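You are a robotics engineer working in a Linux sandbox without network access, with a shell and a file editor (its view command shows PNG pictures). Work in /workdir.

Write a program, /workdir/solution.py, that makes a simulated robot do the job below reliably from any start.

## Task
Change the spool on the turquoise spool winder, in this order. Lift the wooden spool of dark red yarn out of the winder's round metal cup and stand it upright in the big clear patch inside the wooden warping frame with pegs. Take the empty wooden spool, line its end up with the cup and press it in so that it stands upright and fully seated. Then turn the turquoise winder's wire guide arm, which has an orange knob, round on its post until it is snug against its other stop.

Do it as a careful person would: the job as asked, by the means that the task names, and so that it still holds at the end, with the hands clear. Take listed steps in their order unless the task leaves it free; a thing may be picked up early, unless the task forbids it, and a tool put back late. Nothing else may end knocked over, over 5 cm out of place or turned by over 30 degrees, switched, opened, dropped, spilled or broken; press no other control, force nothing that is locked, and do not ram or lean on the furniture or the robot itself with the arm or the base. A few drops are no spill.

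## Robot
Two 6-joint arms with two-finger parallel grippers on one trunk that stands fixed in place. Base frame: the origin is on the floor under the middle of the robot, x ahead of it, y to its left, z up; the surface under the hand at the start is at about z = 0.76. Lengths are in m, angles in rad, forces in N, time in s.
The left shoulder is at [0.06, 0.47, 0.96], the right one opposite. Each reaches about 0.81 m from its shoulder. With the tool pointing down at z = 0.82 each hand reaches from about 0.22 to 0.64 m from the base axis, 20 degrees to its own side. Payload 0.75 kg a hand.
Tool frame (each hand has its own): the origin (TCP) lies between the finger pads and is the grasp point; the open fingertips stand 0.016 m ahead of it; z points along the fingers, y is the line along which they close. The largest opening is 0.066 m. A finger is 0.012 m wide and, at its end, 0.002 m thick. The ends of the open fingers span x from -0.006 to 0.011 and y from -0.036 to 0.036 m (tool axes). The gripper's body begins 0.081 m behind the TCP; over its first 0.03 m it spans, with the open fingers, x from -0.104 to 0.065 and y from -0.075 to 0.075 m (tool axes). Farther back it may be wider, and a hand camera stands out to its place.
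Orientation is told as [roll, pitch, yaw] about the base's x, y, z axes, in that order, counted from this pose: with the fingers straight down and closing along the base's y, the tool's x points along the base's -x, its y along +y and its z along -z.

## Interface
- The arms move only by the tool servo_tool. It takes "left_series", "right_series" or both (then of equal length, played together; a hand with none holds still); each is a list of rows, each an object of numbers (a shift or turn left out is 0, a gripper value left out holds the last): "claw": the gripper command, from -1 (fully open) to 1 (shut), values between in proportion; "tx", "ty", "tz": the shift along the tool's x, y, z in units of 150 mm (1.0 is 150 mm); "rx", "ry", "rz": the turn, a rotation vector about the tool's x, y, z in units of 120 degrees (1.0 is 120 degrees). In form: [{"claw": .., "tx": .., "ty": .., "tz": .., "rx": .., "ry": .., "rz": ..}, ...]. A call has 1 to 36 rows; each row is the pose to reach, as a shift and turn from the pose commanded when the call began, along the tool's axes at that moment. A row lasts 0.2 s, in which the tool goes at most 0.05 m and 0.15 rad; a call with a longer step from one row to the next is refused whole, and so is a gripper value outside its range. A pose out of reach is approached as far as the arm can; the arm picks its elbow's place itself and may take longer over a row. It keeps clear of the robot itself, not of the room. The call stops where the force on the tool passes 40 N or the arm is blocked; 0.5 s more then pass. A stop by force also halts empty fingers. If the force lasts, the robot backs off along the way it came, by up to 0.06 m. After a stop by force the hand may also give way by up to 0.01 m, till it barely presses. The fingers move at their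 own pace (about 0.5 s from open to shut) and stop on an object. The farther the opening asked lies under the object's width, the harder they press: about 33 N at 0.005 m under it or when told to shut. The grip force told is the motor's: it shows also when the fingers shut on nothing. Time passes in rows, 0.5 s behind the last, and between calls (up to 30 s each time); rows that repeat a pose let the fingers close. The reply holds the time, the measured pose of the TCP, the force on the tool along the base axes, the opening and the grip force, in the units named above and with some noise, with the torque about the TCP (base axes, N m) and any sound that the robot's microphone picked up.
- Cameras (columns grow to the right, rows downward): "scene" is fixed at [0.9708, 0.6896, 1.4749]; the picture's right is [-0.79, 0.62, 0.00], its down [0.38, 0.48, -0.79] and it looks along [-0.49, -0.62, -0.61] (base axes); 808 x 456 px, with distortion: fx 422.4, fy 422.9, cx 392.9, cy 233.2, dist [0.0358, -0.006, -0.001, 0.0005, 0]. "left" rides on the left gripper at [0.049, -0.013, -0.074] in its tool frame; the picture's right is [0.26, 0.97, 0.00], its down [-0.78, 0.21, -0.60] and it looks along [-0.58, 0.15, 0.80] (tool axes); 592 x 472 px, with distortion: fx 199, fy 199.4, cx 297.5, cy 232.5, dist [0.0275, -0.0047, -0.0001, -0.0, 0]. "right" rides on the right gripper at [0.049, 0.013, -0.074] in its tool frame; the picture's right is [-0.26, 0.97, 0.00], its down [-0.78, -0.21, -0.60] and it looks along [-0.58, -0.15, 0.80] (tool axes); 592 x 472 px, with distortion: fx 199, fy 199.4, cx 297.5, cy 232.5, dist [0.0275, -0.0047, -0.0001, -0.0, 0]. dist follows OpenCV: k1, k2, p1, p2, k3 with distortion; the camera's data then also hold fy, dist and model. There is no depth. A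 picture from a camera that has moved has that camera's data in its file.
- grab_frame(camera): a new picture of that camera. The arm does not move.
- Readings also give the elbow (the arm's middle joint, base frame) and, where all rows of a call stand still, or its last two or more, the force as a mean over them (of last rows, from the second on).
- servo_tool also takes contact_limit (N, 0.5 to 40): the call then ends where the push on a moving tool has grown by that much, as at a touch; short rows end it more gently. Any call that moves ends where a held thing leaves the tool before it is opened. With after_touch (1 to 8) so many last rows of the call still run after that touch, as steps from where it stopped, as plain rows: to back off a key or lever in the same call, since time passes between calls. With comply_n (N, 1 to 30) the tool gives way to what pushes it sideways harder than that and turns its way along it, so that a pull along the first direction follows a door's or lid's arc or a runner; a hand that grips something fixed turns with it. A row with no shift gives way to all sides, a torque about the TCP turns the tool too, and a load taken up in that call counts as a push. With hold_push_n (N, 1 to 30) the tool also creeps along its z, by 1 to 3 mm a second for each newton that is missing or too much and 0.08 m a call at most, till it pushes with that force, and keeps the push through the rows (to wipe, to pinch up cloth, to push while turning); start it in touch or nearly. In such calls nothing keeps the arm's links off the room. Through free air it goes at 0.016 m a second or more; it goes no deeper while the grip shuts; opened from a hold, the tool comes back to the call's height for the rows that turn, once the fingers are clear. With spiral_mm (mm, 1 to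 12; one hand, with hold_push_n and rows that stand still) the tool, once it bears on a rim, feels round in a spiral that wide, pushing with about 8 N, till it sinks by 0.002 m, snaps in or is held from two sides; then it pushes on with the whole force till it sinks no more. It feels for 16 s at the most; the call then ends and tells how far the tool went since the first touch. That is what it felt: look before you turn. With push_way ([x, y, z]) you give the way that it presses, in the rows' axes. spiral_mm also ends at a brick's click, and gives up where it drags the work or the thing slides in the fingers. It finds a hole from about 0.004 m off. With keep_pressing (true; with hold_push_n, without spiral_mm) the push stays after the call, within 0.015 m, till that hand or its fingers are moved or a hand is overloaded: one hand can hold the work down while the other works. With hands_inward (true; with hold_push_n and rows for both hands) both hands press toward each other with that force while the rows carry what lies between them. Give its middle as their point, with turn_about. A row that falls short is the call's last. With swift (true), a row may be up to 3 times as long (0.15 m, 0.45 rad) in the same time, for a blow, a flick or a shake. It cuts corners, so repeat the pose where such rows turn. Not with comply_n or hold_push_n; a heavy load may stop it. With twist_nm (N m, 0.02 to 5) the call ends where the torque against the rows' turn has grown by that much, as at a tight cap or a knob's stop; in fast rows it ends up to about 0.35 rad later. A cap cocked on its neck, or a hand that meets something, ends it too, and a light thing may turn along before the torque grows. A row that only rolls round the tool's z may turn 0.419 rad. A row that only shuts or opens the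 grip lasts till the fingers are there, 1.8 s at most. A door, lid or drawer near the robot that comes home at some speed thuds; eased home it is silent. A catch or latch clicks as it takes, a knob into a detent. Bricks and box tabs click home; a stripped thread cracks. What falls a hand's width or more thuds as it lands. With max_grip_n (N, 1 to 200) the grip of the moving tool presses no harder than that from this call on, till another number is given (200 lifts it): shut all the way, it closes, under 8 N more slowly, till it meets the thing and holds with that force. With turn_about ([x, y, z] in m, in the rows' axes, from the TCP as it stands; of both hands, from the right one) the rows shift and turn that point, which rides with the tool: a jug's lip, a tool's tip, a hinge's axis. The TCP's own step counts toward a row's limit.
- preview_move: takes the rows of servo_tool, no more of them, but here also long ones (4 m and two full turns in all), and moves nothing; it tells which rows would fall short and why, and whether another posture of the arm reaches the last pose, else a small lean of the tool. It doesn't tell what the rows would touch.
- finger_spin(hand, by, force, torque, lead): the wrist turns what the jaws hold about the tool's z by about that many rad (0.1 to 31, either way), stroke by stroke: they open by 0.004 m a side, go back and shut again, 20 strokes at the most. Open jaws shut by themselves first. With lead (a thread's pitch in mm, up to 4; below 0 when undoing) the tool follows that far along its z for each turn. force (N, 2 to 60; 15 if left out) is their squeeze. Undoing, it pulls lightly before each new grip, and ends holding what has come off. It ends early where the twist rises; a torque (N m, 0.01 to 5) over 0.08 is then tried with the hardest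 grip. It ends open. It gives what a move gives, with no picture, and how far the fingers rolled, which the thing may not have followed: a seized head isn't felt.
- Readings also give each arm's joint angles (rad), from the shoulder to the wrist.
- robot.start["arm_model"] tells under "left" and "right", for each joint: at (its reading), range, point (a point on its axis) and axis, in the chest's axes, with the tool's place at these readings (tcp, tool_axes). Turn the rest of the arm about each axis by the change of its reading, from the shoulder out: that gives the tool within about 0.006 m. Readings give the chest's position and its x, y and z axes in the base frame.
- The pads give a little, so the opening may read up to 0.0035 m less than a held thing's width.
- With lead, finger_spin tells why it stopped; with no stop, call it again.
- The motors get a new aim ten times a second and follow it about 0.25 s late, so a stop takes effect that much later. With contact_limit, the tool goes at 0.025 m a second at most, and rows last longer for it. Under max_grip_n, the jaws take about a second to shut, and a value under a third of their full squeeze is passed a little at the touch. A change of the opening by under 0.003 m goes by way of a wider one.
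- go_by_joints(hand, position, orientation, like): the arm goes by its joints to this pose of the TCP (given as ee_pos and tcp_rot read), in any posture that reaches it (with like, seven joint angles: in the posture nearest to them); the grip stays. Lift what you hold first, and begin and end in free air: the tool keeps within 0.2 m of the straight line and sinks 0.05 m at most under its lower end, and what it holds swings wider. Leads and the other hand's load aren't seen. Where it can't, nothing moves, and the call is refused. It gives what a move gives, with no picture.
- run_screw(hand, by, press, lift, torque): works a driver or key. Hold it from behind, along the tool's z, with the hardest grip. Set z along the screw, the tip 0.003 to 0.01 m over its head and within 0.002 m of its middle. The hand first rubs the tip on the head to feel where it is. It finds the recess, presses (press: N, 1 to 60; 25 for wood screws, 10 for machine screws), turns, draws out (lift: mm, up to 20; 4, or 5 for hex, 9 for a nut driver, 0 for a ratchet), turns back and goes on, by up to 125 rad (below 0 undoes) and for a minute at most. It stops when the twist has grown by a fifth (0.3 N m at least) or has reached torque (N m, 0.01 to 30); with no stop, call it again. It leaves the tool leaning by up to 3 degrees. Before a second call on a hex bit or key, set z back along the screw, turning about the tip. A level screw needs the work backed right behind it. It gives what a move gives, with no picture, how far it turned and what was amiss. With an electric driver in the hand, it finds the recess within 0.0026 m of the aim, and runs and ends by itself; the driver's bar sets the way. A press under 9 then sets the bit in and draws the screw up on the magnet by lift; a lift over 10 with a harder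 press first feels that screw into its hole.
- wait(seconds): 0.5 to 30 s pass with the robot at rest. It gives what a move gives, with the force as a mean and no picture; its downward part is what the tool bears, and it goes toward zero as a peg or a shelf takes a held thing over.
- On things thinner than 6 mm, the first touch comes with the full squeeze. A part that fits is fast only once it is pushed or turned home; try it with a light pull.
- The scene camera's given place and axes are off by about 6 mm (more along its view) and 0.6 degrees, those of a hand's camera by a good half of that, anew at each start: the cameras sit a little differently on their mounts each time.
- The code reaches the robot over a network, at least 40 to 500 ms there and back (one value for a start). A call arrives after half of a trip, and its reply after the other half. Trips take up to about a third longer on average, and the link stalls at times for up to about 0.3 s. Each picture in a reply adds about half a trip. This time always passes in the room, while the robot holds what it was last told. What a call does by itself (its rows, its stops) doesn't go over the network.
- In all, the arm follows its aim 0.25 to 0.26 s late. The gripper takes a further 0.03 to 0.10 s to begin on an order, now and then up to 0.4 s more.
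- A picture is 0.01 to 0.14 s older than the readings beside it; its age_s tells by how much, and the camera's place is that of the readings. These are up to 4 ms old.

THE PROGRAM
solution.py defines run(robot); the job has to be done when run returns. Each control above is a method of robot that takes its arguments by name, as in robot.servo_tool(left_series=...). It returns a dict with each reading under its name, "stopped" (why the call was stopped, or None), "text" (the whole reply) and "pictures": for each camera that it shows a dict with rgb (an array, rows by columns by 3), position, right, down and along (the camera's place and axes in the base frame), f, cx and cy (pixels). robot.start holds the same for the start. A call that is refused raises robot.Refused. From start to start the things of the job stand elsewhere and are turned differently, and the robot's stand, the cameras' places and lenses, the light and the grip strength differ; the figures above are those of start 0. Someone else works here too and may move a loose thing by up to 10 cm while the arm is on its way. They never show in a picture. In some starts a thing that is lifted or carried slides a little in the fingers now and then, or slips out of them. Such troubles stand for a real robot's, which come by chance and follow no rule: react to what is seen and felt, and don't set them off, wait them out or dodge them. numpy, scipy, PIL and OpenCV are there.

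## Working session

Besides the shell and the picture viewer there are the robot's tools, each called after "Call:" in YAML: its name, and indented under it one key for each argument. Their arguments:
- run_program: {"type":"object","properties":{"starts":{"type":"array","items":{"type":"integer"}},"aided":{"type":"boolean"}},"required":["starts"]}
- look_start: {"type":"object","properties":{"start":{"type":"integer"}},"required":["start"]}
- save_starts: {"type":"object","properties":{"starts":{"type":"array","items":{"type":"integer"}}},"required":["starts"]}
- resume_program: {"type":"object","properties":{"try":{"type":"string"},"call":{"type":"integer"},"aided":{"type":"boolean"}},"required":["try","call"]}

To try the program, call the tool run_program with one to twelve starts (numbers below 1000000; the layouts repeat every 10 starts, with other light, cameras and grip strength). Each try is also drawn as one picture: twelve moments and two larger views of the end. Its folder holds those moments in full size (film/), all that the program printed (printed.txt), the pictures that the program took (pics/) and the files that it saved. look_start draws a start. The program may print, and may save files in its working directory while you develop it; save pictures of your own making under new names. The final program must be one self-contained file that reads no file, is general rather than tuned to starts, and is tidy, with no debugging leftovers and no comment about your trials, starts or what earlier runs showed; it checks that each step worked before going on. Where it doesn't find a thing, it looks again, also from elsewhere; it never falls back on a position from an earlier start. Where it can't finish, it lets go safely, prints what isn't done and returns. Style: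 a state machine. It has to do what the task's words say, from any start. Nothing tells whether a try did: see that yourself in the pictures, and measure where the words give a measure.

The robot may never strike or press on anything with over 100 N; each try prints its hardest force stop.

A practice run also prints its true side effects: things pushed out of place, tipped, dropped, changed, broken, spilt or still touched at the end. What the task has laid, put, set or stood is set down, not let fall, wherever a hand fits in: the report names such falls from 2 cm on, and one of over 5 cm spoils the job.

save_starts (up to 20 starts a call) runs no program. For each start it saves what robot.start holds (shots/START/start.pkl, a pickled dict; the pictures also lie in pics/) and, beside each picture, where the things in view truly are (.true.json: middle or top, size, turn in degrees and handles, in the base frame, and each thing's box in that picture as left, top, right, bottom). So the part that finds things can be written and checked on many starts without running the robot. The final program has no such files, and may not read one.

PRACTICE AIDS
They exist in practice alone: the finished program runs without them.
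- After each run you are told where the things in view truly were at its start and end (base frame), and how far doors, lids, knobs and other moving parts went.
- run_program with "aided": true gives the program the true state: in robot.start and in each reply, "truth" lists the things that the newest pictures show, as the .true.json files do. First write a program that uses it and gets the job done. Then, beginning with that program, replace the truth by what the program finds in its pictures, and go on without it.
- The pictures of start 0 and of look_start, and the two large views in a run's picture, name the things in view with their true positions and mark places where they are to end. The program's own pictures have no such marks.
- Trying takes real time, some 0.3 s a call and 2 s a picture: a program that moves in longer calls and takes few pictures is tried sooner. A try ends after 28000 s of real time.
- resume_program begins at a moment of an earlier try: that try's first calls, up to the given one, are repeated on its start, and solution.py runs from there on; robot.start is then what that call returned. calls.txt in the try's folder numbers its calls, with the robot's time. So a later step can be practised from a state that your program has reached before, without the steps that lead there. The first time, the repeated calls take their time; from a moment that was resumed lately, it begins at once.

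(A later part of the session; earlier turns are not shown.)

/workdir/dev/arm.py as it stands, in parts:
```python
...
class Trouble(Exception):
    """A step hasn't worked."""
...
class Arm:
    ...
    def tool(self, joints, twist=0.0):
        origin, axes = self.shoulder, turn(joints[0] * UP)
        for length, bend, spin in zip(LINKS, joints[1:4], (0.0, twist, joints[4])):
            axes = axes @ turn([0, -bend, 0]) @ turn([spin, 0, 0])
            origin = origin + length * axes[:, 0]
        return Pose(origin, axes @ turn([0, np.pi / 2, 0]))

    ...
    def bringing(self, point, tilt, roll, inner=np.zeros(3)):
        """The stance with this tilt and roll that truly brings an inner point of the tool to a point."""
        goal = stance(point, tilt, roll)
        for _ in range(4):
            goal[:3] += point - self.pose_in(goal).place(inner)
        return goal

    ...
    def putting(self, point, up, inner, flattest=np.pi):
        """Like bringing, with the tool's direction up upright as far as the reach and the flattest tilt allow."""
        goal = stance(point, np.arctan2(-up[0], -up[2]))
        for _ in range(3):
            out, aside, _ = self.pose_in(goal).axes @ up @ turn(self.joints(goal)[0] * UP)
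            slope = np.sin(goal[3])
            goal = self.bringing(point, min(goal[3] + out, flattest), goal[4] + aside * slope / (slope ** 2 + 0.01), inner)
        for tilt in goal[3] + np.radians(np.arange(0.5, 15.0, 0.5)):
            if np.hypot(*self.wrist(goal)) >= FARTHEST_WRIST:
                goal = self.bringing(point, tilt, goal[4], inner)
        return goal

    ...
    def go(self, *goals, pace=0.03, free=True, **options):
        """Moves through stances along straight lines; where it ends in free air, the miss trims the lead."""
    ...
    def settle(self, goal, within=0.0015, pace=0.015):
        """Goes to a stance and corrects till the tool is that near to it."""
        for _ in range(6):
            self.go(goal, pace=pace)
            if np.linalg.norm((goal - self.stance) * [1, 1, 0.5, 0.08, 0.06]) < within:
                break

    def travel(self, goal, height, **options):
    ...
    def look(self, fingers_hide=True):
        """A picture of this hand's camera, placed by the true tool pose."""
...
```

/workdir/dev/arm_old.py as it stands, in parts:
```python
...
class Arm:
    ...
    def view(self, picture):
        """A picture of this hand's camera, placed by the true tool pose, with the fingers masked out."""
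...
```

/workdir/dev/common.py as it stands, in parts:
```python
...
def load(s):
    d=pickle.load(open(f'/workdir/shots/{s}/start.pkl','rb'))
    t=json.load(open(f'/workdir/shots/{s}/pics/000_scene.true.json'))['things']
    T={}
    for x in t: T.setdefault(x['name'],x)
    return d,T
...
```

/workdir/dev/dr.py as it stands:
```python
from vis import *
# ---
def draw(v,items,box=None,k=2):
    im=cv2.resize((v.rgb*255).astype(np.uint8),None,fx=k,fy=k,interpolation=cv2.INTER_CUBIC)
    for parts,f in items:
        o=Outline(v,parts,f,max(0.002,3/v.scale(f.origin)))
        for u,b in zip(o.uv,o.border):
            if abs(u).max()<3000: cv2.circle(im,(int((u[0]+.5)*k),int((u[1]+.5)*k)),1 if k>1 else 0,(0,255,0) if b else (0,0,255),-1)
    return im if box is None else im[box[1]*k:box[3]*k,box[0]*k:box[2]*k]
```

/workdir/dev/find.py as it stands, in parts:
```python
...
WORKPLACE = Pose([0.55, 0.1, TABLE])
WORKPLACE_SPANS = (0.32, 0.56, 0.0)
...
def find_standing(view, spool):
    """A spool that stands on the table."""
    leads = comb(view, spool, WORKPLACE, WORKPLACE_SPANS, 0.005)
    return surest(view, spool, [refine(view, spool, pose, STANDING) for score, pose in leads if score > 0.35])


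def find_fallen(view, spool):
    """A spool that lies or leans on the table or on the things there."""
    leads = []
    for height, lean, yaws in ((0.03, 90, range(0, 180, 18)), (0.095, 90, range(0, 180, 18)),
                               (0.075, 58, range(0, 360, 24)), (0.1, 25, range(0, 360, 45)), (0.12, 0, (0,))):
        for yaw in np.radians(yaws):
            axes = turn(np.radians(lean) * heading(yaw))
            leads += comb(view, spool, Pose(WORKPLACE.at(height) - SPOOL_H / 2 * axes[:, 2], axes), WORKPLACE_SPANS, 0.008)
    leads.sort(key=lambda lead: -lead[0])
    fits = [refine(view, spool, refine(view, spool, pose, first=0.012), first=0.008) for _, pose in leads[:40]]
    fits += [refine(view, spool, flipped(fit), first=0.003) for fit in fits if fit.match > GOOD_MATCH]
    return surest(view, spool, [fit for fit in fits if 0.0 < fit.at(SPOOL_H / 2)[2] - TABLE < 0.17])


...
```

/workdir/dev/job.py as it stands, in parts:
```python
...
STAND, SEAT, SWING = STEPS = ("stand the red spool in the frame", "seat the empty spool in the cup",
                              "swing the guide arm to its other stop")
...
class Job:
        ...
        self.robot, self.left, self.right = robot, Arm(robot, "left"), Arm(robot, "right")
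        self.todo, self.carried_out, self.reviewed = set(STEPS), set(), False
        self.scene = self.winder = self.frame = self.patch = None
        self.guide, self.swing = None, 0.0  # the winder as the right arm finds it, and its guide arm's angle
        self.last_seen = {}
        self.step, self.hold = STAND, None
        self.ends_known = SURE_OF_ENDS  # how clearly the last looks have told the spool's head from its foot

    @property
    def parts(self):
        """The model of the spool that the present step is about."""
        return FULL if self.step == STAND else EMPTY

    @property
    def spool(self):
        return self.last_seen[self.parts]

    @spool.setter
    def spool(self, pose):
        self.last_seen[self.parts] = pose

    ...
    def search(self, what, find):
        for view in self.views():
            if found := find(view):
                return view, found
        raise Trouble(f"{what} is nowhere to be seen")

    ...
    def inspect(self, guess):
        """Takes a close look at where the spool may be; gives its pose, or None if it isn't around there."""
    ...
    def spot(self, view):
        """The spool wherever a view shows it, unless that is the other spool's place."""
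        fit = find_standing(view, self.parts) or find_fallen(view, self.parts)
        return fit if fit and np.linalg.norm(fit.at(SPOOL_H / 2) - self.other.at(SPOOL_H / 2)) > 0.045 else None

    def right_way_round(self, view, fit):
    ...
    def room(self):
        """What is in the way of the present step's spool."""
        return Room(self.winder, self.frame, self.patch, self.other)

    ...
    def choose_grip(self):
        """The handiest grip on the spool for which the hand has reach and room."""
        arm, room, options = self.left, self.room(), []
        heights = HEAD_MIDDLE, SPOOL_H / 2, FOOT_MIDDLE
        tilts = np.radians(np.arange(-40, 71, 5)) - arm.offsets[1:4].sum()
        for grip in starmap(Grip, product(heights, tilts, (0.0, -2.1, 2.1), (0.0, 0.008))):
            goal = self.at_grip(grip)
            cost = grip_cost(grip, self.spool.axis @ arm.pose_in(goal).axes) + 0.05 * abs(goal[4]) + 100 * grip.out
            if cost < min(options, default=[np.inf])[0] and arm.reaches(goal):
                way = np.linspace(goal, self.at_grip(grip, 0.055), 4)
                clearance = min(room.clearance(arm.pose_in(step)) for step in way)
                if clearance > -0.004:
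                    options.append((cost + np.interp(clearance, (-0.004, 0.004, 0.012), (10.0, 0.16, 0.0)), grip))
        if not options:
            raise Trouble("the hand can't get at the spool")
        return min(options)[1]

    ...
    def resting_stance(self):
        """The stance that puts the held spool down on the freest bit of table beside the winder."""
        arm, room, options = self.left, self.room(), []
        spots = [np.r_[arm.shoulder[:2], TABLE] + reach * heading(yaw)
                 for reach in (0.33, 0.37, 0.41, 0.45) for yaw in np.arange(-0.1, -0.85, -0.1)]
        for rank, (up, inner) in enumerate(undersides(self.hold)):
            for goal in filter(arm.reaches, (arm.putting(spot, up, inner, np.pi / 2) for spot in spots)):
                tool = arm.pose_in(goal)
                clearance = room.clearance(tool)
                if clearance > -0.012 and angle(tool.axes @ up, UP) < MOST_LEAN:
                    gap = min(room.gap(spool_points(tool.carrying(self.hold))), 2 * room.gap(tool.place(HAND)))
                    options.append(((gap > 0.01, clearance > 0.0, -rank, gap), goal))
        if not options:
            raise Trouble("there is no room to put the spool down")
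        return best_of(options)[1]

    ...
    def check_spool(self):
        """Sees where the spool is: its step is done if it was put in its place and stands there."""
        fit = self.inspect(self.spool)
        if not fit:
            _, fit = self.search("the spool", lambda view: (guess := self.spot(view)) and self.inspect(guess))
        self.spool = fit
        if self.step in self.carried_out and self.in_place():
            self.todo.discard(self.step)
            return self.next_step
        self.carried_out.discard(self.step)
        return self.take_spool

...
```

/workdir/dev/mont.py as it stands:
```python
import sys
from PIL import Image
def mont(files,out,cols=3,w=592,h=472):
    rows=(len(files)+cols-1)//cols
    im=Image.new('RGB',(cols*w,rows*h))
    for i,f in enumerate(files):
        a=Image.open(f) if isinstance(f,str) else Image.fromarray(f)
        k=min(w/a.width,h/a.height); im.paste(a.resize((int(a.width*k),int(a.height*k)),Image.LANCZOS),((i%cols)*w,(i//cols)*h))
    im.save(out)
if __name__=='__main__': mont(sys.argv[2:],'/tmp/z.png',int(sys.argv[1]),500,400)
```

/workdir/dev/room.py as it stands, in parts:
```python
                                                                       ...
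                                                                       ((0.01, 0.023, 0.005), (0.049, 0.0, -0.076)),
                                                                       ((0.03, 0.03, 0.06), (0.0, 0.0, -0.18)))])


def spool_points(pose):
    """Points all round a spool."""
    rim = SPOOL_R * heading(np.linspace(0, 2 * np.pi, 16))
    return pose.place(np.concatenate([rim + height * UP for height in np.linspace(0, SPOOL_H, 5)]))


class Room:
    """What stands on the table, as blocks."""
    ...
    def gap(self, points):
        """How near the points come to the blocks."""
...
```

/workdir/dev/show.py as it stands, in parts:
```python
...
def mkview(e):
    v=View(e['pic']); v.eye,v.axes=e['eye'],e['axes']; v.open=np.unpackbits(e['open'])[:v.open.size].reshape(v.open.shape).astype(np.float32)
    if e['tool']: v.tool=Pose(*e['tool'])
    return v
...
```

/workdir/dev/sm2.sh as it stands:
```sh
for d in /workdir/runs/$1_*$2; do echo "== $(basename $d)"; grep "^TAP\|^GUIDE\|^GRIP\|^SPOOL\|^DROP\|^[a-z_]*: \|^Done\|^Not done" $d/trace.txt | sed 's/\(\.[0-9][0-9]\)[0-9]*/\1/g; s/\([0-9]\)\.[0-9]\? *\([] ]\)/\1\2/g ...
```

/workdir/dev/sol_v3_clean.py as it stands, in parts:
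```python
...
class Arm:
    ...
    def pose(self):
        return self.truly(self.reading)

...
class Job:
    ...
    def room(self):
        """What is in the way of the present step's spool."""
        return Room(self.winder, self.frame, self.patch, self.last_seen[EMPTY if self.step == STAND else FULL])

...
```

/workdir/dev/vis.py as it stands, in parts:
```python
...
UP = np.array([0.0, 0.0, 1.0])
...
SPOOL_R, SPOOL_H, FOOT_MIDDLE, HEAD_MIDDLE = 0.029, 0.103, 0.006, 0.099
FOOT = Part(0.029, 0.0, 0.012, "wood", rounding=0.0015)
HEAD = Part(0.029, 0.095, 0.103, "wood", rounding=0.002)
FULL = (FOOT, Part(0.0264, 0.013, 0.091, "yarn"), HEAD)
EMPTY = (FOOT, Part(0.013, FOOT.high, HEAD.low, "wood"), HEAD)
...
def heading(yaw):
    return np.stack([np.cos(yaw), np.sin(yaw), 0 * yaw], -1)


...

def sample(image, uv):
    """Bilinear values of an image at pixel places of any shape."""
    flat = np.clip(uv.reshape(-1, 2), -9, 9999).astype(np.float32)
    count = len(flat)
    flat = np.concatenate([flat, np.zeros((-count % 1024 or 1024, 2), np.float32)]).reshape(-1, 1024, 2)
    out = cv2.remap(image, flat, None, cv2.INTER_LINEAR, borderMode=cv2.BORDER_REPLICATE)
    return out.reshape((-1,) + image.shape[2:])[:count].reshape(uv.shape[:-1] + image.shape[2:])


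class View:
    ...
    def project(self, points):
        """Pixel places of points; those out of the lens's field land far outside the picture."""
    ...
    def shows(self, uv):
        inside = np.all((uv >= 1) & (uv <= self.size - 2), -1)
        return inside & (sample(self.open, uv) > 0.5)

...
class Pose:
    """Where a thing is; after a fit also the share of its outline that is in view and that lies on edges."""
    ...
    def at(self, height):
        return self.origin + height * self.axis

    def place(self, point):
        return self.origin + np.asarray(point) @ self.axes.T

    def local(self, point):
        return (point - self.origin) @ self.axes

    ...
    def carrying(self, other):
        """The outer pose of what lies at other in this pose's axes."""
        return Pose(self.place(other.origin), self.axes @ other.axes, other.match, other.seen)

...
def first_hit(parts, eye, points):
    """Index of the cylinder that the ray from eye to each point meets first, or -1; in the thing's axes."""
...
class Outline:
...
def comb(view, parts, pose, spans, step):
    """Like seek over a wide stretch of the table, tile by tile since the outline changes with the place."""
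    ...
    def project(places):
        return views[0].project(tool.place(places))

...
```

```bash
cd /workdir/dev; ls /workdir/runs | tail -15; sh sm2.sh 021; sh sm2.sh 022
```

```text
020_start31
020_start32
020_start34
020_start35
020_start36
020_start37
021_start38
022_start39
022_start40
022_start41
022_start42
022_start43
022_start44
022_start45
022_start46
== 021_start38
SPOOL [435 -134 887] lean 1 to 126 m0.83;GRIP head t47 r3 slant 49 gap 61;DROP 10 of 22;stand_spool: induced drop;SPOOL [456 159 790] lean 87 to -101 m0.69;GRIP foot t-8 r69 slant 87 gap 8;rest_spool: stopped in row 10 (left hand): the held thing le;SPOOL [459 218 811] lean 0 to -55 m0.80;GRIP head t-33 r-172 slant 29 gap 14;TAP [391 402 760] gap 69;SPOOL [384 404 811] lean 0 to -60 m0.85;GRIP head t47 r1 slant 50 gap 51;TAP [721 261 759] gap 1;SPOOL [380 153 811] lean 0 to -74 m0.99;GRIP head t47 r2 slant 50 gap 41;DROP 12 of 18;seat_spool: induced drop;SPOOL [382 30 875] lean 8 to 136 m0.99;GRIP head t57 r3 slant 52 gap 48;TAP [437 -137 836] gap 59;Done.;
== 022_start39
SPOOL [439 -27 887] lean 1 to 120 m0.83;GRIP head t49 r-6 slant 49 gap 61;DROP 19 of 21;stand_spool: induced drop;SPOOL [473 283 787] lean 90 to -83 m0.88;GRIP head t-6 r49 slant 86 gap 11;TAP [472 428 757] gap 27;SPOOL [468 431 809] lean 1 to -42 m0.88;GRIP head t49 r-5 slant 50 gap 62;TAP [717 376 757] gap 6;SPOOL [295 233 810] lean 1 to -62 m0.99;GRIP head t49 r-5 slant 51 gap 19;DROP 6 of 18;seat_spool: induced drop;SPOOL [238 150 781] lean 96 to -143 m0.83;GRIP head t-6 r76 slant 94 gap 1;TAP [328 385 786] gap 22;SPOOL [381 382 787] lean 90 to -15 m1.00;GRIP head t-11 r-5 slant 80 gap 11;TAP [459 251 758] gap 32;SPOOL [456 255 809] lean 1 to -50 m0.99;GRIP head t49 r-5 slant 50 gap 66;seat_spool: the arm fell short;TAP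 [394 435 757] gap 62;SPOOL [391 437 809] lean 1 to -42 m0.98;GRIP head t49 r-4 slant 51 gap 63;TAP [440 -29 836] gap 60;Done.;
== 022_start40
SPOOL [477 -90 887] lean 1 to 128 m0.84;GRIP head t48 r9 slant 49 gap 61;DROP 13 of 22;stand_spool: induced drop;SPOOL [399 135 789] lean 86 to 7 m0.72;GRIP head t-7 r138 slant -80 gap 2;take_spool: stopped in row 3 (left hand): the force on the t;SPOOL [400 136 790] lean 90 to -176 m0.73;GRIP foot t-2 r141 slant 92 gap -0;take_spool: stopped in row 6 (left hand): the force on the t;SPOOL [400 136 789] lean 90 to -176 m0.73;GRIP foot t-2 r141 slant 92 gap -1;take_spool: stopped in row 6 (left hand): the force on the t;SPOOL [400 136 789] lean 90 to -176 m0.74;GRIP foot t-2 r142 slant 92 gap -0;take_spool: stopped in row 6 (left hand): the force on the t;Not done: stand the red spool in the frame; seat the empty s;
== 022_start41
SPOOL [442 -69 887] lean 1 to 126 m0.83;GRIP head t49 r-2 slant 49 gap 62;DROP 2 of 22;stand_spool: induced drop;SPOOL [246 -277 781] lean 87 to -36 m0.94;take_spool: the hand can't get at the spool;SPOOL [248 -273 785] lean 82 to -33 m0.90;take_spool: the hand can't get at the spool;SPOOL [248 -273 785] lean 82 to -33 m0.89;take_spool: the hand can't get at the spool;SPOOL [248 -273 785] lean 82 to -33 m0.90;take_spool: the hand can't get at the spool;Not done: stand the red spool in the frame; seat the empty s;
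== 022_start42
SPOOL [438 -73 887] lean 1 to 134 m0.84;GRIP head t49 r-3 slant 49 gap 62;DROP 14 of 22;stand_spool: induced drop;SPOOL [370 224 790] lean 93 to -11 m0.69;GRIP head t-26 r-28 slant 71 gap 7;TAP [411 317 789] gap 10;SPOOL [369 344 787] lean 90 to 153 m0.90;GRIP head t14 r-172 slant 75 gap 10;take_spool: the spool isn't where it was;SPOOL [302 324 787] lean 90 to -162 m0.80;GRIP head t14 r120 slant 82 gap 8;TAP [456 347 760] gap 29;SPOOL [450 348 810] lean 0 to -30 m0.86;GRIP head t49 r-2 slant 50 gap 41;TAP [715 329 761] gap 1;SPOOL [303 229 810] lean 0 to -72 m1.00;GRIP head t49 r-2 slant 50 gap 21;DROP 4 of 19;seat_spool: induced drop;SPOOL [521 254 789] lean 90 to -80 m0.89;GRIP foot t29 r-120 slant -105 gap 4;TAP [393 280 787] gap 16;SPOOL [353 309 785] lean 86 to -37 m0.86;GRIP head t-36 r7 slant 51 gap 16;TAP [375 253 787] gap 22;SPOOL [744 465 785] lean 94 to -68 m0.67;take_spool: the hand can't get at the spool;SPOOL [893 408 841] lean 90 to 92 m0.71;take_spool: the hand can't get at the spool;SPOOL [750 467 783] lean 95 to -67 m0.71;take_spool: the hand can't get at the spool;SPOOL [896 408 842] lean 90 to 92 m0.74;take_spool: the hand can't get at the spool;Not done: seat the empty spool in the cup;
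== 022_start43
SPOOL [420 -82 886] lean 1 to 110 m0.81;GRIP head t53 r3 slant 49 gap 62;DROP 12 of 21;stand_spool: induced drop;SPOOL [367 259 785] lean 86 to -41 m0.87;GRIP head t13 r9 slant 96 gap 10;TAP [426 355 788] gap 12;SPOOL [374 362 786] lean 90 to 161 m0.85;GRIP head t18 r-172 slant 75 gap 8;TAP [428 395 759] gap 39;SPOOL [423 398 808] lean 0 to -57 m0.87;GRIP head t53 r3 slant 50 gap 75;TAP [702 317 759] gap 1;SPOOL [298 207 786] lean 90 to 160 m1.00;GRIP head t13 r150 slant 82 gap 11;TAP [459 252 759] gap 28;SPOOL [457 256 809] lean 0 to -39 m0.99;GRIP head t53 r3 slant 50 gap 54;DROP 15 of 19;seat_spool: induced drop;SPOOL [624 319 842] lean 42 to 1 m0.76;GRIP head t18 r-9 slant 56 gap 15;take_spool: the spool isn't where it was;SPOOL [505 -26 834] lean 110 to -68 m0.94;GRIP foot t23 r-152 slant -129 gap 5;TAP [377 256 789] gap 16;SPOOL [334 285 786] lean 90 to 149 m0.99;GRIP head t13 r172 slant 80 gap 12;TAP [436 212 759] gap 34;SPOOL [434 217 809] lean 0 to -38 m0.99;GRIP head t53 r3 slant 50 gap 75;TAP [422 -85 836] gap 61;Done.;
== 022_start44
SPOOL [425 -86 887] lean 1 to 128 m0.83;GRIP head t49 r2 slant 49 gap 62;DROP 12 of 22;stand_spool: induced drop;SPOOL [366 257 786] lean 90 to -176 m0.81;GRIP head t19 r136 slant 76 gap 5;rest_spool: stopped in row 8 (left hand): the held thing lef;SPOOL [345 219 788] lean 90 to 179 m0.93;GRIP head t14 r134 slant 80 gap 4;TAP [395 435 765] gap 31;SPOOL [388 436 811] lean 0 to -146 m0.82;GRIP head t49 r-0 slant 50 gap 36;TAP [710 309 765] gap 8;SPOOL [388 308 810] lean 0 to -54 m1.00;GRIP head t49 r0 slant 50 gap 47;DROP 4 of 21;seat_spool: induced drop;SPOOL [332 374 788] lean 90 to 127 m0.99;GRIP head t9 r-139 slant 82 gap 13;TAP [402 235 763] gap 50;SPOOL [398 237 811] lean 0 to -83 m1.00;GRIP head t49 r0 slant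 50 gap 56;TAP [427 -88 838] gap 61;Done.;
== 022_start45
SPOOL [476 -27 886] lean 1 to 124 m0.84;GRIP head t52 r-2 slant 49 gap 60;DROP 16 of 20;stand_spool: induced drop;SPOOL [404 311 787] lean 86 to -5 m0.89;GRIP head t7 r-21 slant 91 gap 9;TAP [379 254 787] gap 11;SPOOL [332 276 787] lean 90 to 148 m0.84;GRIP head t12 r172 slant 80 gap 14;TAP [404 234 761] gap 30;SPOOL [397 236 810] lean 0 to -12 m0.90;GRIP head t52 r-2 slant 50 gap 48;TAP [755 372 763] gap 5;SPOOL [498 369 811] lean 0 to 44 m0.96;GRIP head t52 r-2 slant 50 gap 73;DROP 8 of 22;seat_spool: induced drop;SPOOL [432 327 788] lean 91 to 159 m1.00;GRIP head t42 r-172 slant 50 gap 15;TAP [478 -30 835] gap 58;Done.;
== 022_start46
SPOOL [475 -85 887] lean 1 to 133 m0.84;GRIP head t50 r0 slant 49 gap 62;DROP 21 of 22;stand_spool: induced drop;SPOOL [559 345 818] lean 37 to 1 m0.80;GRIP head t10 r-11 slant 47 gap 5;TAP [758 313 761] gap -0;SPOOL [424 175 811] lean 0 to -75 m1.00;GRIP head t50 r-1 slant 50 gap 45;DROP 11 of 16;seat_spool: induced drop;SPOOL [371 63 850] lean 90 to 166 m0.95;GRIP head t30 r133 slant 68 gap 4;TAP [442 308 759] gap 61;SPOOL [437 311 811] lean 0 to -59 m1.00;GRIP head t50 r-1 slant 50 gap 78;TAP [478 -86 836] gap 58;Done.;
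```

```bash
cd /workdir/runs; grep -n "TAP \[375\|SPOOL \[744" 022_start42/trace.txt; awk '/TAP \[375/{f=1} f{print} /SPOOL \[744/{exit}' 022_start42/trace.txt | cut -c1-200; echo ======; grep -B8 -A3 "the arm fell short" 022_start39/trace.txt | cut -c1-220; echo =====; grep -B7 -A1 -m2 "^take_spool: stopped" 022_start40/trace.txt | cut -c1-260; cat /workdir/dev/show.py
```

```text
393:TAP [375.8 253.2 787.9] gap 22
442:SPOOL [744.3 465.3 785.8] lean 94 to -68 m0.67
TAP [375.8 253.2 787.9] gap 22
l _dropsend t515.9 [367.2 252.5 792.5 -35.6 0.6] F [3 -2 -2] w53.9/20 e[330 278 789]/90
l _dropsend t517.2 [367.3 252.4 792.6 -35.5 0.6] F [-4 4 -2] w66.1/0 e[332 280 789]/90
l _dropsend t520.0 [366.7 252. 860.8 -35.6 0.5] miss [-0.6 -0.4 -1.8] F [-3 1 -2] w66.1/0 e[332 280 789]/90
STATE check_spool cpu 188
l _dropsend t525.6 [254.8 332.4 961.5 30.1 -0. ] miss [-1.7 0.3 1.8] F [5 -2 -1] w66.1/0 e[332 280 789]/90
fit 1173 v68 3 wood [377.1 256.8 787.4] [-46.2 33.9 -0.3] m0.99 s1.00
fit 1176 v68 3 wood [752.9 -229.2 760. ] [0. -0. 57.3] m0.44 s1.00
fit 1279 v69 3 wood [709.4 317.5 760. ] [0. 0. 57.3] m0.91 s1.00
l _dropsend t552.4 [252. 326.7 961. 30.3 -0.1] miss [-1.2 0.5 1.3] F [1 -2 1] w66.1/0 e[332 280 789]/90
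fit 1385 v70 3 wood [377.2 256.5 787.5] [-46.2 33.9 -0.3] m1.00 s1.00
fit 1388 v70 3 wood [758.2 -231.8 760. ] [0. 0. 57.3] m0.46 s1.00
l _dropsend t568.9 [287.8 516.4 1101.2 0.3 0.1] miss [-2.2 -0.6 1.2] F [-6 -2 -8] w66.1/0 
fit 1490 v71 3 wood [709.5 317.5 760. ] [0. 0. 57.3] m0.91 s1.00
l _dropsend t586.9 [252.7 327.2 961.7 30.1 0.1] miss [-0.8 0.9 2. ] F [6 -6 2] w66.1/0 e[332 280 789]/90
fit 1596 v72 3 wood [377. 256.6 787.4] [-46.2 33.9 -0.3] m0.99 s1.00
fit 1599 v72 3 wood [755.2 -226.2 760. ] [0. -0. 57.3] m0.42 s1.00
fit 1600 v72 3 wood [755.2 -226.2 760. ] [0. -0. 57.3] m0.42 s1.00
l _dropsend t601.9 [386.5 437.9 1082. 0.6 0.2] miss [-1.9 0.8 2. ] F [-11 -1 -9] w66.1/0 
fit 1701 v73 3 wood [713.7 329.2 760. ] [0. 0. 57.3] m0.64 s1.00
l _dropsend t615.6 [255.6 333.1 959.7 30.1 0.1] miss [-0.9 0.2 -0.1] F [8 -8 -4] w66.1/0 e[332 280 789]/90
fit 1795 v74 3 wood [377.1 256.1 787.7] [-46.2 33.9 -0.3] m1.00 s1.00
fit 1798 v74 3 wood [754. -232.5 760. ] [0. -0. 57.3] m0.44 s1.00
l _dropsend t630.6 [330.8 285.4 1083.2 0.7 -0.1] miss [-1.6 1.7 3.2] F [-8 6 -8] w66.1/0 e[332 280 789]/90
l _dropsend t643.5 [255.9 333.8 962.7 30.3 -0.2] miss [-0.1 -1.4 2.9] F [9 -4 3] w66.1/0 e[332 280 789]/90
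fit 2009 v76 3 wood [377.2 256.3 787.9] [-46.1 34. -0.4] m0.98 s1.00
l _dropsend t657.0 [209.1 178. 1081.8 0.5 -0.2] miss [-0.6 2.1 1.8] F [-5 11 -9] w66.1/0 
fit 2116 v77 3 wood [779.7 -495.1 760. ] [0. -0. 57.3] m0.56 s1.00
l _dropsend t672.2 [258. 337.5 960.9 30.1 0.1] miss [-0.1 0.9 1.1] F [6 -6 1] w66.1/0 e[332 280 789]/90
fit 2220 v78 3 wood [377.1 256.1 787.7] [-46.2 34. -0.4] m1.00 s1.00
fit 2223 v78 3 wood [753.6 -229.1 760. ] [0. -0. 57.3] m0.43 s1.00
fit 2224 v78 3 wood [751.8 -231.9 760. ] [0. -0. 57.3] m0.42 s1.00
l _dropsend t688.3 [554.1 420.1 1086.5 17.9 -0.1] miss [-3.4 0. 6.5] F [-17 2 -10] w66.1/0 
fit 2328 v79 3 wood [715.2 329. 760. ] [0. 0. 57.3] m0.71 s0.93
l _dropsend t700.5 [471.6 190.1 1082.5 17.5 0.1] miss [-1.1 2.4 2.5] F [4 -2 2] w66.1/0 
fit 2419 v80 3 wood [715.8 332.7 760. ] [0. 0. 57.3] m0.69 s1.00
l _dropsend t716.6 [285. 26.1 1080.4 17.2 -0.1] miss [-1.8 1.7 0.4] F [-5 9 -8] w66.1/0 
fit 2505 v81 3 wood [780.7 -495.1 760. ] [0. -0. 57.3] m0.57 s1.00
l _dropsend t731.1 [281.2 447.3 1082. -16.6 -0.2] miss [2.3 -0.7 2. ] F [4 0 4] w66.1/0 
fit 2604 v82 3 wood [714.4 328.9 760. ] [0. 0. 57.3] m0.59 s1.00
fit 2605 v82 3 wood [686.2 472.8 760. ] [0. -0. 57.3] m0.41 s1.00
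l _dropsend t741.9 [240.7 346.5 1080.9 -17.1 0. ] miss [-0.9 0.7 0.9] F [-6 5 -9] w66.1/0 
fit 2690 v83 3 wood [716.9 330.8 760. ] [0. 0. 57.3] m0.57 s1.00
fit 2691 v83 3 wood [775.7 -495.2 760. ] [0. 0. 57.3] m0.44 s0.51
l _dropsend t755.7 [256.1 333.9 964.7 30.6 -0. ] miss [-1.1 -0.7 4.9] F [0 -1 6] w66.1/0 e[332 280 789]/90
fit 2785 v84 3 wood [377.1 256.2 787.5] [-46.1 34. -0.3] m1.00 s1.00
fit 2893 v84 3 wood [725.1 513. 789.5] [21.3 -53. -4.2] m0.67 s0.61
fit 2894 v84 3 wood [765.9 417.6 781.4] [-25.3 51.1 5.5] m0.62 s0.63
STATE take_spool cpu 369
SPOOL [744.3 465.3 785.8] lean 94 to -68 m0.67
======
l _dropsend t408.3 [459. 252.5 884.7 48.8 -5. ] miss [-1.3 0.2 -0.3] F [-2 0 -6] w52.5/33 f[711 371 812]/1 e[449 252 845]/0
fit 443 v57 3 wood [454. 255.1 792.7] [0.4 -0.3 57.3] m0.83 s0.80
fit 444 v57 3 wood [454. 255.1 792.7] [0.4 -0.3 57.3] m0.83 s0.80
fit 445 v57 3 wood [454. 255.1 792.7] [0.4 -0.3 57.3] m0.83 s0.80
fit 446 v57 3 wood [454.9 254.3 895.7] [-0.1 0.3 -57.3] m0.59 s0.80
HOLD [1.5 0.6 -7.3] tilt 50 side -0 m0.83
STATE seat_spool cpu 108
l _dropsend t410.9 [458.5 254.9 924.7 48.9 -4.7] miss [18.7 286.1 -49.5] F [1 1 -12] w52.5/33 {'left hand out of reach, approached as far as the arm can': "row 3 (row 3: the arm can't take that pose from this posture; sh
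seat_spool: the arm fell short
STATE regroup cpu 108
STATE rest_spool cpu 108
fit 447 v58 3 wood [454.9 258.4 832.7] [-0.1 -0.5 57.3] m0.74 s0.79
=====
l _dropsend t115.7 [456.8 149.7 810. -6.4 142.2] miss [1.4 0.5 10.2] F [-14 13 10] w64.6/0 f[402 142 789]/90 e[391 205 811]/0
l _dropsend t117.6 [457.1 149.4 809.9 -6.4 142.4] miss [1.7 0.2 10.1] F [-8 8 13] w64.0/0 f[402 142 789]/90 e[391 205 811]/0
l _dropsend t119.5 [457.1 149.5 809.9 -6.4 142.4] miss [1.7 0.3 10.1] F [-15 15 13] w64.1/0 f[402 142 789]/90 e[391 205 811]/0
l _dropsend t121.4 [457.3 149.4 809.8 -6.3 142.5] miss [1.9 0.2 10. ] F [-13 13 14] w64.0/0 f[402 142 789]/90 e[391 205 811]/0
l _dropsend t123.3 [457.4 149.3 809.8 -6.4 142.6] miss [2. 0.1 10. ] F [-16 16 13] w64.0/0 f[402 142 789]/90 e[391 205 811]/0
fit 225 v19 3 yarn [353.6 127.6 791.1] [57.1 4.3 1.9] m0.79 s1.00
l _dropsend t124.9 [458. 149.9 809.8 -6.5 143.6] miss [2.2 1.4 12.3] F [-1 2 2] w65.3/0 stopped in row 3 (left hand): the force on the tool passed i {'stops so far': '1, the hardest at 40 N'} f[402 142 789]/90 e[391 205 811]/0
take_spool: stopped in row 3 (left hand): the force on the tool passed its limit at 40 N (the readings are from after the stop); the commanded pose is now the measured one
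STATE regroup cpu 49
--
fit 228 v20 3 yarn [452.1 139.7 790.3] [-57.2 -4. -0.1] m0.73 s1.00
STATE take_spool cpu 50
SPOOL [400.8 136.1 790.2] lean 90 to -176 m0.73
GRIP foot t-2 r141 slant 92 gap -0
l _dropsend t157.2 [447.8 153.2 831.9 -2.3 141. ] miss [-1.3 -1.3 -8.4] F [-2 1 -3] w66.0/0 {'stops so far': '1, the hardest at 40 N'} f[402 142 789]/90 e[391 205 811]/0
fit 229 v21 3 yarn [455.1 135.2 791.7] [-57.2 -4. -0.3] m0.97 s1.00
l _dropsend t159.5 [452. 148.4 808.5 -1.2 144.6] miss [0.7 0.6 21.8] F [-1 2 2] w65.3/0 stopped in row 6 (left hand): the force on the tool passed i {'stops so far': '2, the hardest at 40 N'} f[402 142 789]/90 e[391 205 811]/0
take_spool: stopped in row 6 (left hand): the force on the tool passed its limit at 40 N (the readings are from after the stop); the commanded pose is now the measured one
STATE regroup cpu 61
import sys,glob,pickle
from dr import *
from mont import mont
def rundir(run):
    run,_,s=str(run).partition('.'); return glob.glob('/workdir/runs/%03d_start%s'%(int(run),s or '*'))[0]
def loadlog(run): return pickle.load(open(rundir(run)+'/log.pkl','rb'))
def mkview(e):
    v=View(e['pic']); v.eye,v.axes=e['eye'],e['axes']; v.open=np.unpackbits(e['open'])[:v.open.size].reshape(v.open.shape).astype(np.float32)
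    if e['tool']: v.tool=Pose(*e['tool'])
    return v
if __name__=='__main__':
    out=[]
    for a in sys.argv[1:]:
        run,_,ids=a.partition(':'); L=loadlog(run)
        for i in ([int(x) for x in ids.split(',')] if ids else [i for i,e in enumerate(L) if e['tool']]):
            e=L[i]; parts=[Part(*p) for p in e['parts']]
            im=draw(mkview(e),[(parts,Pose(*e['fit']))],((130,0,470,255) if len(parts)<5 else (60,0,540,360)) if e['tool'] else None).copy()
            cv2.putText(im,'%s:%d m%.2f'%(run,i,e['fit'][2]),(5,im.shape[0]-10),0,im.shape[0]/450,(255,255,0),2); out.append(im)
    c=2 if len(out)<=4 else 3 if len(out)<=6 else 4 if len(out)<=16 else 6
    w=min(600,1560//c); mont(out,'/tmp/z.png',min(c,len(out)),w,w*3//4)
```

```bash
cd /workdir/dev; export OMP_NUM_THREADS=1; python3 show.py 22.42:1173,2893 22.40:225,229; grep "can't take that pose" /workdir/runs/022_start39/trace.txt | cut -c1-900; grep -l "out of reach" /workdir/runs/01[6-9]_*/trace.txt /workdir/runs/02*/trace.txt
```

```text
l _dropsend t410.9 [458.5 254.9 924.7 48.9 -4.7] miss [18.7 286.1 -49.5] F [1 1 -12] w52.5/33 {'left hand out of reach, approached as far as the arm can': "row 3 (row 3: the arm can't take that pose from this posture; short by 0.021 m and 0.0 rad)"} f[711 371 812]/1 e[451 257 886]/0
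/workdir/runs/022_start39/trace.txt
```

View /tmp/z.png

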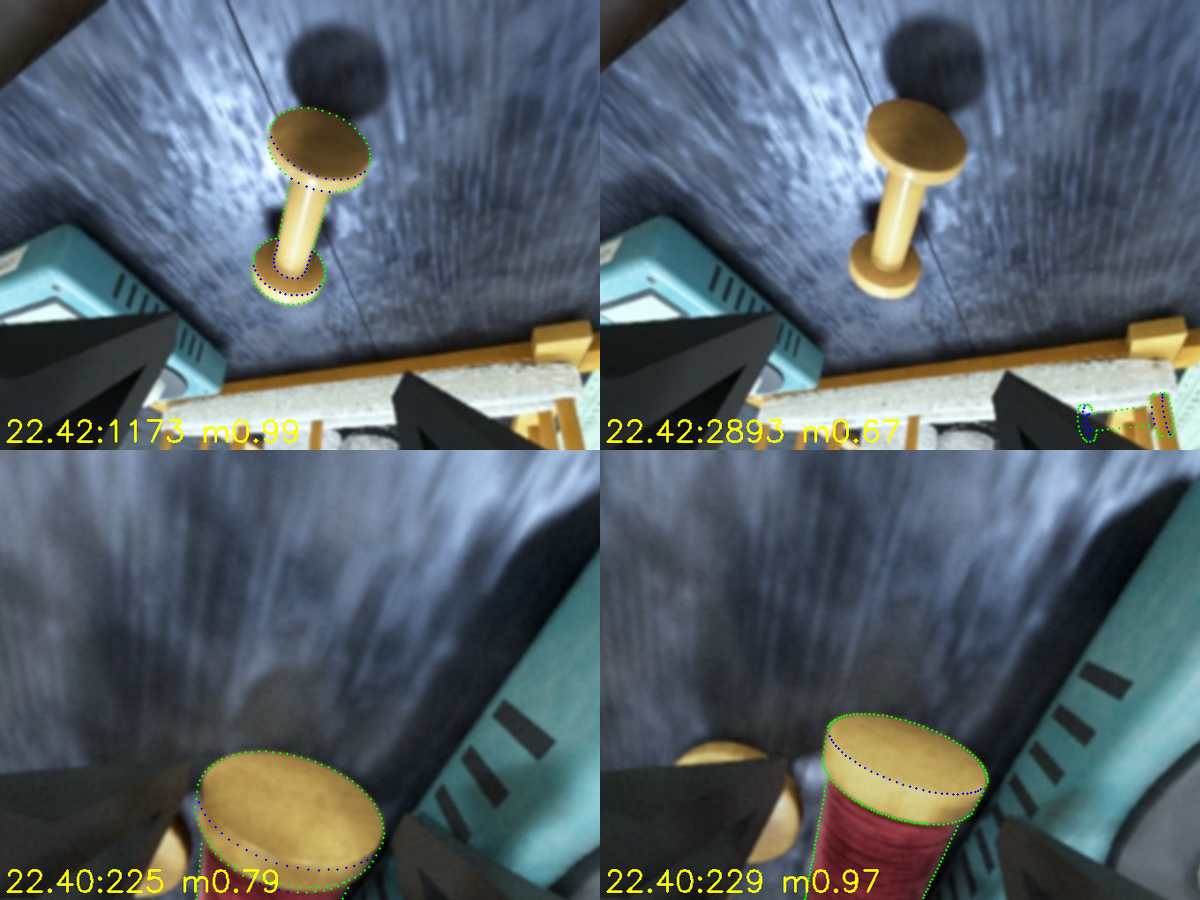

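```bash
cd /workdir/dev; export OMP_NUM_THREADS=1; for f in vis find arm room job; do cp $f.py ${f}_v4.py; done
cat > m1.py <<'E'
# distribution of the colour check, old and new, for true and swapped spools
import glob,pickle,sys
from show import *
def old(view,spool,pose):
    points = np.linspace(FOOT.high, HEAD.low, 20)[:, None] * UP
    uv = view.project(pose.place(points))
    shown = view.shows(uv) & (first_hit(spool, pose.local(view.eye), points) == 1)
    return [np.mean(sample(view.stuff[s], uv[shown])) if shown.sum()>2 else -1 for s in ('wood','yarn')]
def new(view,spool,pose):
    ring = 0.7 * spool[1].radius * heading(np.linspace(0, 2 * np.pi, 12, endpoint=False))
    points = np.concatenate([ring + h * UP for h in np.linspace(FOOT.high, HEAD.low, 20)])
    uv = view.project(pose.place(points))
    shown = view.shows(uv) & (first_hit(spool, pose.local(view.eye), points) == 1)
    return [np.mean(sample(view.stuff[s], uv[shown])) if shown.sum()>24 else -1 for s in ('wood','yarn')]
R=[]
for d in sorted(glob.glob('/workdir/runs/01[78]_*')+glob.glob('/workdir/runs/02[12]_*')):
    try: L=pickle.load(open(d+'/log.pkl','rb'))
    except Exception: continue
    seen=set()
    for i,e in enumerate(L):
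        if len(e['parts'])!=3 or e['state'] not in('check_spool','survey') or e['fit'][2]<0.75 or e['fit'][3]<0.6: continue
        st=e['parts'][1][3]; pose=Pose(*e['fit'])
        t=e['truth'].get('empty spool' if st=='wood' else 'full spool')
        if (e['n'],st) in seen or (e['state']!='survey' and (not t or np.linalg.norm(pose.at(0.0515)-t['centre'])>0.03)): continue
        seen.add((e['n'],st)); v=mkview(e); sp=EMPTY if st=='wood' else FULL
        R.append((st,bool(e['tool']),*old(v,sp,pose),*new(v,sp,pose),d[-12:],i))
for st,k in (('wood',2),('yarn',3)):
  for hand in (False,True):
    r=[x for x in R if x[0]==st and x[1]==hand]
    if not r: continue
    a=np.array([x[2:6] for x in r],float)
    print(st,hand,len(r),'old',np.sort(a[:,k-2])[:14].round(2),'new',np.sort(a[:,k])[:14].round(2),'other',np.sort(a[:,5-k])[-4:].round(2))
E
time python3 m1.py
```

```text
wood False 30 old [1. 1. 1. 1. 1. 1. 1. 1. 1. 1. 1. 1. 1. 1.] new [0.99 1.   1.   1.   1.   1.   1.   1.   1.   1.   1.   1.   1.   1.  ] other [0. 0. 0. 0.]
wood True 71 old [0.18 0.32 0.33 0.33 0.35 0.35 0.35 0.36 0.37 0.39 0.4  0.41 0.64 0.78] new [0.82 0.87 0.87 0.87 0.88 0.88 0.88 0.88 0.89 0.89 0.89 0.89 0.89 0.89] other [0. 0. 0. 0.]
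yarn False 7 old [0.69 0.92 0.95 0.97 0.98 0.99 0.99] new [0.76 0.92 0.95 0.97 0.97 0.97 0.97] other [0.01 0.02 0.03 0.18]
yarn True 63 old [0.94 0.94 0.95 0.95 0.96 0.96 0.96 0.96 0.97 0.97 0.98 0.99 0.99 0.99] new [0.95 0.96 0.96 0.96 0.97 0.97 0.98 0.98 0.98 0.98 0.98 0.98 0.98 0.98] other [0.02 0.02 0.02 0.02]
real	0m11.803s
user	0m9.899s
sys	0m1.213s
```

```bash
cd /workdir/dev; export OMP_NUM_THREADS=1
cat > m2.py <<'E'
import glob,re,numpy as np
# misses of consecutive go's towards the same goal (settle), per state
from collections import defaultdict
out=defaultdict(list)
for d in sorted(glob.glob('/workdir/runs/01[789]_*')+glob.glob('/workdir/runs/02[012]_*')):
    try: lines=open(d+'/trace.txt').read().splitlines()
    except Exception: continue
    st='';prev=None;n=0
    for l in lines:
        if l.startswith('STATE'): st=l.split()[1]
        m=re.match(r'[lr] \S+ t\S+ \[([^\]]*)\] miss \[([^\]]*)\]',l)
        if m:
            s=np.array(m[1].split(),float)[:3]; e=np.array(m[2].split(),float); g=s-e
            n=n+1 if prev is not None and np.abs(g-prev).max()<0.25 else 0
            prev=g
            if n>=1: out[st].append((round(float(np.linalg.norm(e)),1),n,d[-12:]))
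for k,v in out.items(): print(k,len(v),sorted(v)[::-1][:12])
E
python3 m2.py
```

```text
seat_spool 23 [(2.9, 2, '/020_start31'), (2.8, 1, '018_start111'), (2.1, 3, '/020_start31'), (2.1, 2, '018_start111'), (2.1, 1, '/022_start45'), (1.9, 5, '/022_start43'), (1.8, 3, '/022_start43'), (1.7, 2, '/022_start43'), (1.7, 1, '/022_start43'), (1.6, 2, '/022_start45'), (1.6, 1, '018_start110'), (1.6, 1, '017_start103')]
stand_spool 1 [(0.7, 1, '018_start104')]
take_spool 26 [(10.3, 1, '/022_start40'), (10.2, 5, '/022_start40'), (10.2, 4, '/022_start40'), (10.2, 3, '/022_start40'), (10.2, 2, '/022_start40'), (3.5, 2, '/022_start42'), (3.0, 1, '/022_start42'), (2.4, 1, '/022_start43'), (2.2, 2, '/022_start43'), (2.2, 1, '/022_start42'), (1.9, 3, '/022_start42'), (1.9, 3, '/022_start42')]
swing_guide 1 [(1.4, 1, '018_start115')]
```

```bash
cd /workdir/dev; export OMP_NUM_THREADS=1
python3 - <<'E'
def sub(f,a,b):
    s=open(f).read(); assert s.count(a)==1,(f,a,s.count(a)); open(f,'w').write(s.replace(a,b))
sub('find.py','''    points = np.linspace(FOOT.high, HEAD.low, 20)[:, None] * UP
    uv = view.project(pose.place(points))
    shown = view.shows(uv) & (first_hit(spool, pose.local(view.eye), points) == 1)
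    return shown.sum() > 2 and''','''    points = tube(0.7 * spool[1].radius, np.linspace(FOOT.high, HEAD.low, 20))
    uv = view.project(pose.place(points))
    shown = view.shows(uv) & (first_hit(spool, pose.local(view.eye), points) == 1)
    return shown.mean() > 0.1 and''')
sub('vis.py','''def sample(image, uv):''','''def tube(radius, heights):
    """Points in rings round the z axis."""
    ring = radius * heading(np.linspace(0, 2 * np.pi, 16, endpoint=False))
    return np.concatenate([ring + height * UP for height in heights])


def sample(image, uv):''')
sub('room.py','''
def spool_points(pose):
    """Points all round a spool."""
    rim = SPOOL_R * heading(np.linspace(0, 2 * np.pi, 16))
    return pose.place(np.concatenate([rim + height * UP for height in np.linspace(0, SPOOL_H, 5)]))

''','''SPOOL_HULL = tube(SPOOL_R, np.linspace(0, SPOOL_H, 5))

''')
sub('room.py','''-0.18)))])

SPOOL_HULL''','''-0.18)))])
SPOOL_HULL''')
sub('job.py','room.gap(spool_points(tool.carrying(self.hold)))','room.gap(tool.carrying(self.hold).place(SPOOL_HULL))')
sub('find.py','''            leads += comb(view, spool, Pose(WORKPLACE.at(height) - SPOOL_H / 2 * axes[:, 2], axes), WORKPLACE_SPANS, 0.008)
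''','''            pose = Pose(WORKPLACE.at(height) - SPOOL_H / 2 * axes[:, 2], axes)
            leads += comb(view, spool, pose, WORKPLACE_SPANS, 0.008)
''')
sub('arm.py','''            goal = self.bringing(point, min(goal[3] + out, flattest), goal[4] + aside * slope / (slope ** 2 + 0.01), inner)
''','''            roll = goal[4] + aside * slope / (slope ** 2 + 0.01)
            goal = self.bringing(point, min(goal[3] + out, flattest), roll, inner)
''')
sub('arm.py','''        for _ in range(6):
            self.go(goal, pace=pace)
            if np.linalg.norm((goal - self.stance) * [1, 1, 0.5, 0.08, 0.06]) < within:
                break
''','''        for attempt in range(6):
            self.go(goal, pace=pace)
            miss = goal - self.stance
            if np.linalg.norm(miss * [1, 1, 0.5, 0.08, 0.06]) < within:
                break
            if attempt and np.linalg.norm(miss[:3]) > 0.007:
                raise Trouble("the hand is held up")
''')
sub('job.py','''        """The spool wherever a view shows it, unless that is the other spool's place."""
        fit = find_standing(view, self.parts) or find_fallen(view, self.parts)
        return fit if fit and np.linalg.norm(fit.at(SPOOL_H / 2) - self.other.at(SPOOL_H / 2)) > 0.045 else None
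''','''        """The spool wherever a view shows it, unless something else is known to be there."""
        fit = find_standing(view, self.parts) or find_fallen(view, self.parts)
        return fit if fit and self.room().gap(fit.at(SPOOL_H / 2)[None]) > 0.0 else None

    def follow_up(self, view):
        """The spool, spotted in a view and borne out by a close look."""
        guess = self.spot(view)
        return guess and self.inspect(guess)
''')
sub('job.py','''        fit = self.inspect(self.spool)
        if not fit:
            _, fit = self.search("the spool", lambda view: (guess := self.spot(view)) and self.inspect(guess))
        self.spool = fit
''','''        self.spool = self.inspect(self.spool) or self.search("the spool", self.follow_up)[1]
''')
sub('job.py','''                if clearance > -0.004:
                    options.append((cost + np.interp(clearance, (-0.004, 0.004, 0.012), (10.0, 0.16, 0.0)), grip))''','''                if clearance > 0.0:
                    options.append((cost + np.interp(clearance, (0.0, 0.004, 0.012), (5.0, 0.16, 0.0)), grip))''')
sub('job.py','''    @property
    def other(self):
        return self.last_seen[EMPTY if self.step == STAND else FULL]

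''','')
sub('job.py','self.patch, self.other)','self.patch, self.last_seen[EMPTY if self.step == STAND else FULL])')
E
sed -n 15,32p room.py; python3 build.py dbg.py; awk 'length>120' vis.py find.py arm.py room.py job.py
```

```text
CONES = (0.09, 0.08, 0.18)

# Points that fill the open hand, in tool axes: fingers, body, bracket, camera and wrist.
HAND = np.concatenate(
    [(np.linspace(FINGER_HULL[:, None], FINGER_HULL[None], 5).reshape(-1, 3) + [0, OPENING / 2, 0]) * [1, side, 1]
     for side in (-1, 1)]
    + [lattice((1, 1, 1), 0.25) * spans + middle for spans, middle in (((0.045, 0.075, 0.015), (0.02, 0.0, -0.096)),
                                                                       ((0.03, 0.025, 0.027), (-0.074, 0.0, -0.108)),
                                                                       ((0.01, 0.023, 0.005), (0.049, 0.0, -0.076)),
                                                                       ((0.03, 0.03, 0.06), (0.0, 0.0, -0.18)))])
SPOOL_HULL = tube(SPOOL_R, np.linspace(0, SPOOL_H, 5))


class Room:
    """What stands on the table, as blocks."""

    def __init__(self, winder, frame, patch, spool):
        cones = [tuple(frame.local(corner)[:2]) + CONES for corner in frame_corners(frame)
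ATTR? _goal
```

Call:
run_program:
  starts: [115]
  aided: true

```text
start 115: the program ran to its end; ended at 214 s after 97 calls; force stops 0; side effects: none; picture: runs/023_start115/film.png
truly, at the start (base frame, m): full spool middle [0.48, -0.03, 0.887], turned -90.0 degrees; space inside the warping board top [0.75, 0.37, 0.76], turned -90.0 degrees; empty spool middle [0.506, 0.367, 0.811], turned -13.0 degrees; spool winder chuck top [0.48, -0.03, 0.836], turned -90.0 degrees; spool winder guide arm middle [0.455, -0.135, 0.89], turned to 0.0 degrees (shut 0.0, open 75.0); counter zero key middle [0.37, -0.005, 0.824], slid to -0.0 (shut 0.0, open 0.002); spool winder middle [0.44, 0.0, 0.808], turned -90.0 degrees; spool winder run key middle [0.37, -0.07, 0.824], slid to -0.0 (shut 0.0, open 0.002); spool winder chuck middle [0.48, -0.03, 0.835], turned to -0.0 degrees (shut 0.0, open 360.0); ball winder crank middle [0.61, -0.97, 0.823], turned to 0.0 degrees (shut 0.0, open 360.0); taut yarn hank middle [0.626, 0.25, 0.813], turned -90.0 degrees
truly, at the end (base frame, m): full spool middle [0.76, 0.364, 0.812], turned -54.0 degrees; empty spool middle [0.482, -0.031, 0.887], turned -51.0 degrees; spool winder chuck top [0.48, -0.03, 0.836], turned -90.0 degrees; spool winder guide arm middle [0.436, -0.111, 0.89], turned to 75.0 degrees (shut 0.0, open 75.0); spool winder cord middle [0.479, -0.308, 0.769]
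truly, parts that move: spool winder guide arm turns from 0 (shut) to 75 (open) degrees: 0 at the start, 0 to 75 on the way, 75 at the end; counter zero key slides from 0 (shut) to 2 (open) mm: -0 at the start, -0 to -0 on the way, -0 at the end; spool winder run key slides from 0 (shut) to 2 (open) mm: -0 at the start, -0 to -0 on the way, -0 at the end; spool winder chuck turns from 0 (shut) to 360 (open) degrees: -0 at the start, -0 to 0.7 on the way, 0.5 at the end; ball winder crank turns from 0 (shut) to 360 (open) degrees: 0 at the start, 0 to 0 on the way, 0 at the end
reach_guide: the right camera doesn't show the winder clearly
Done.
```

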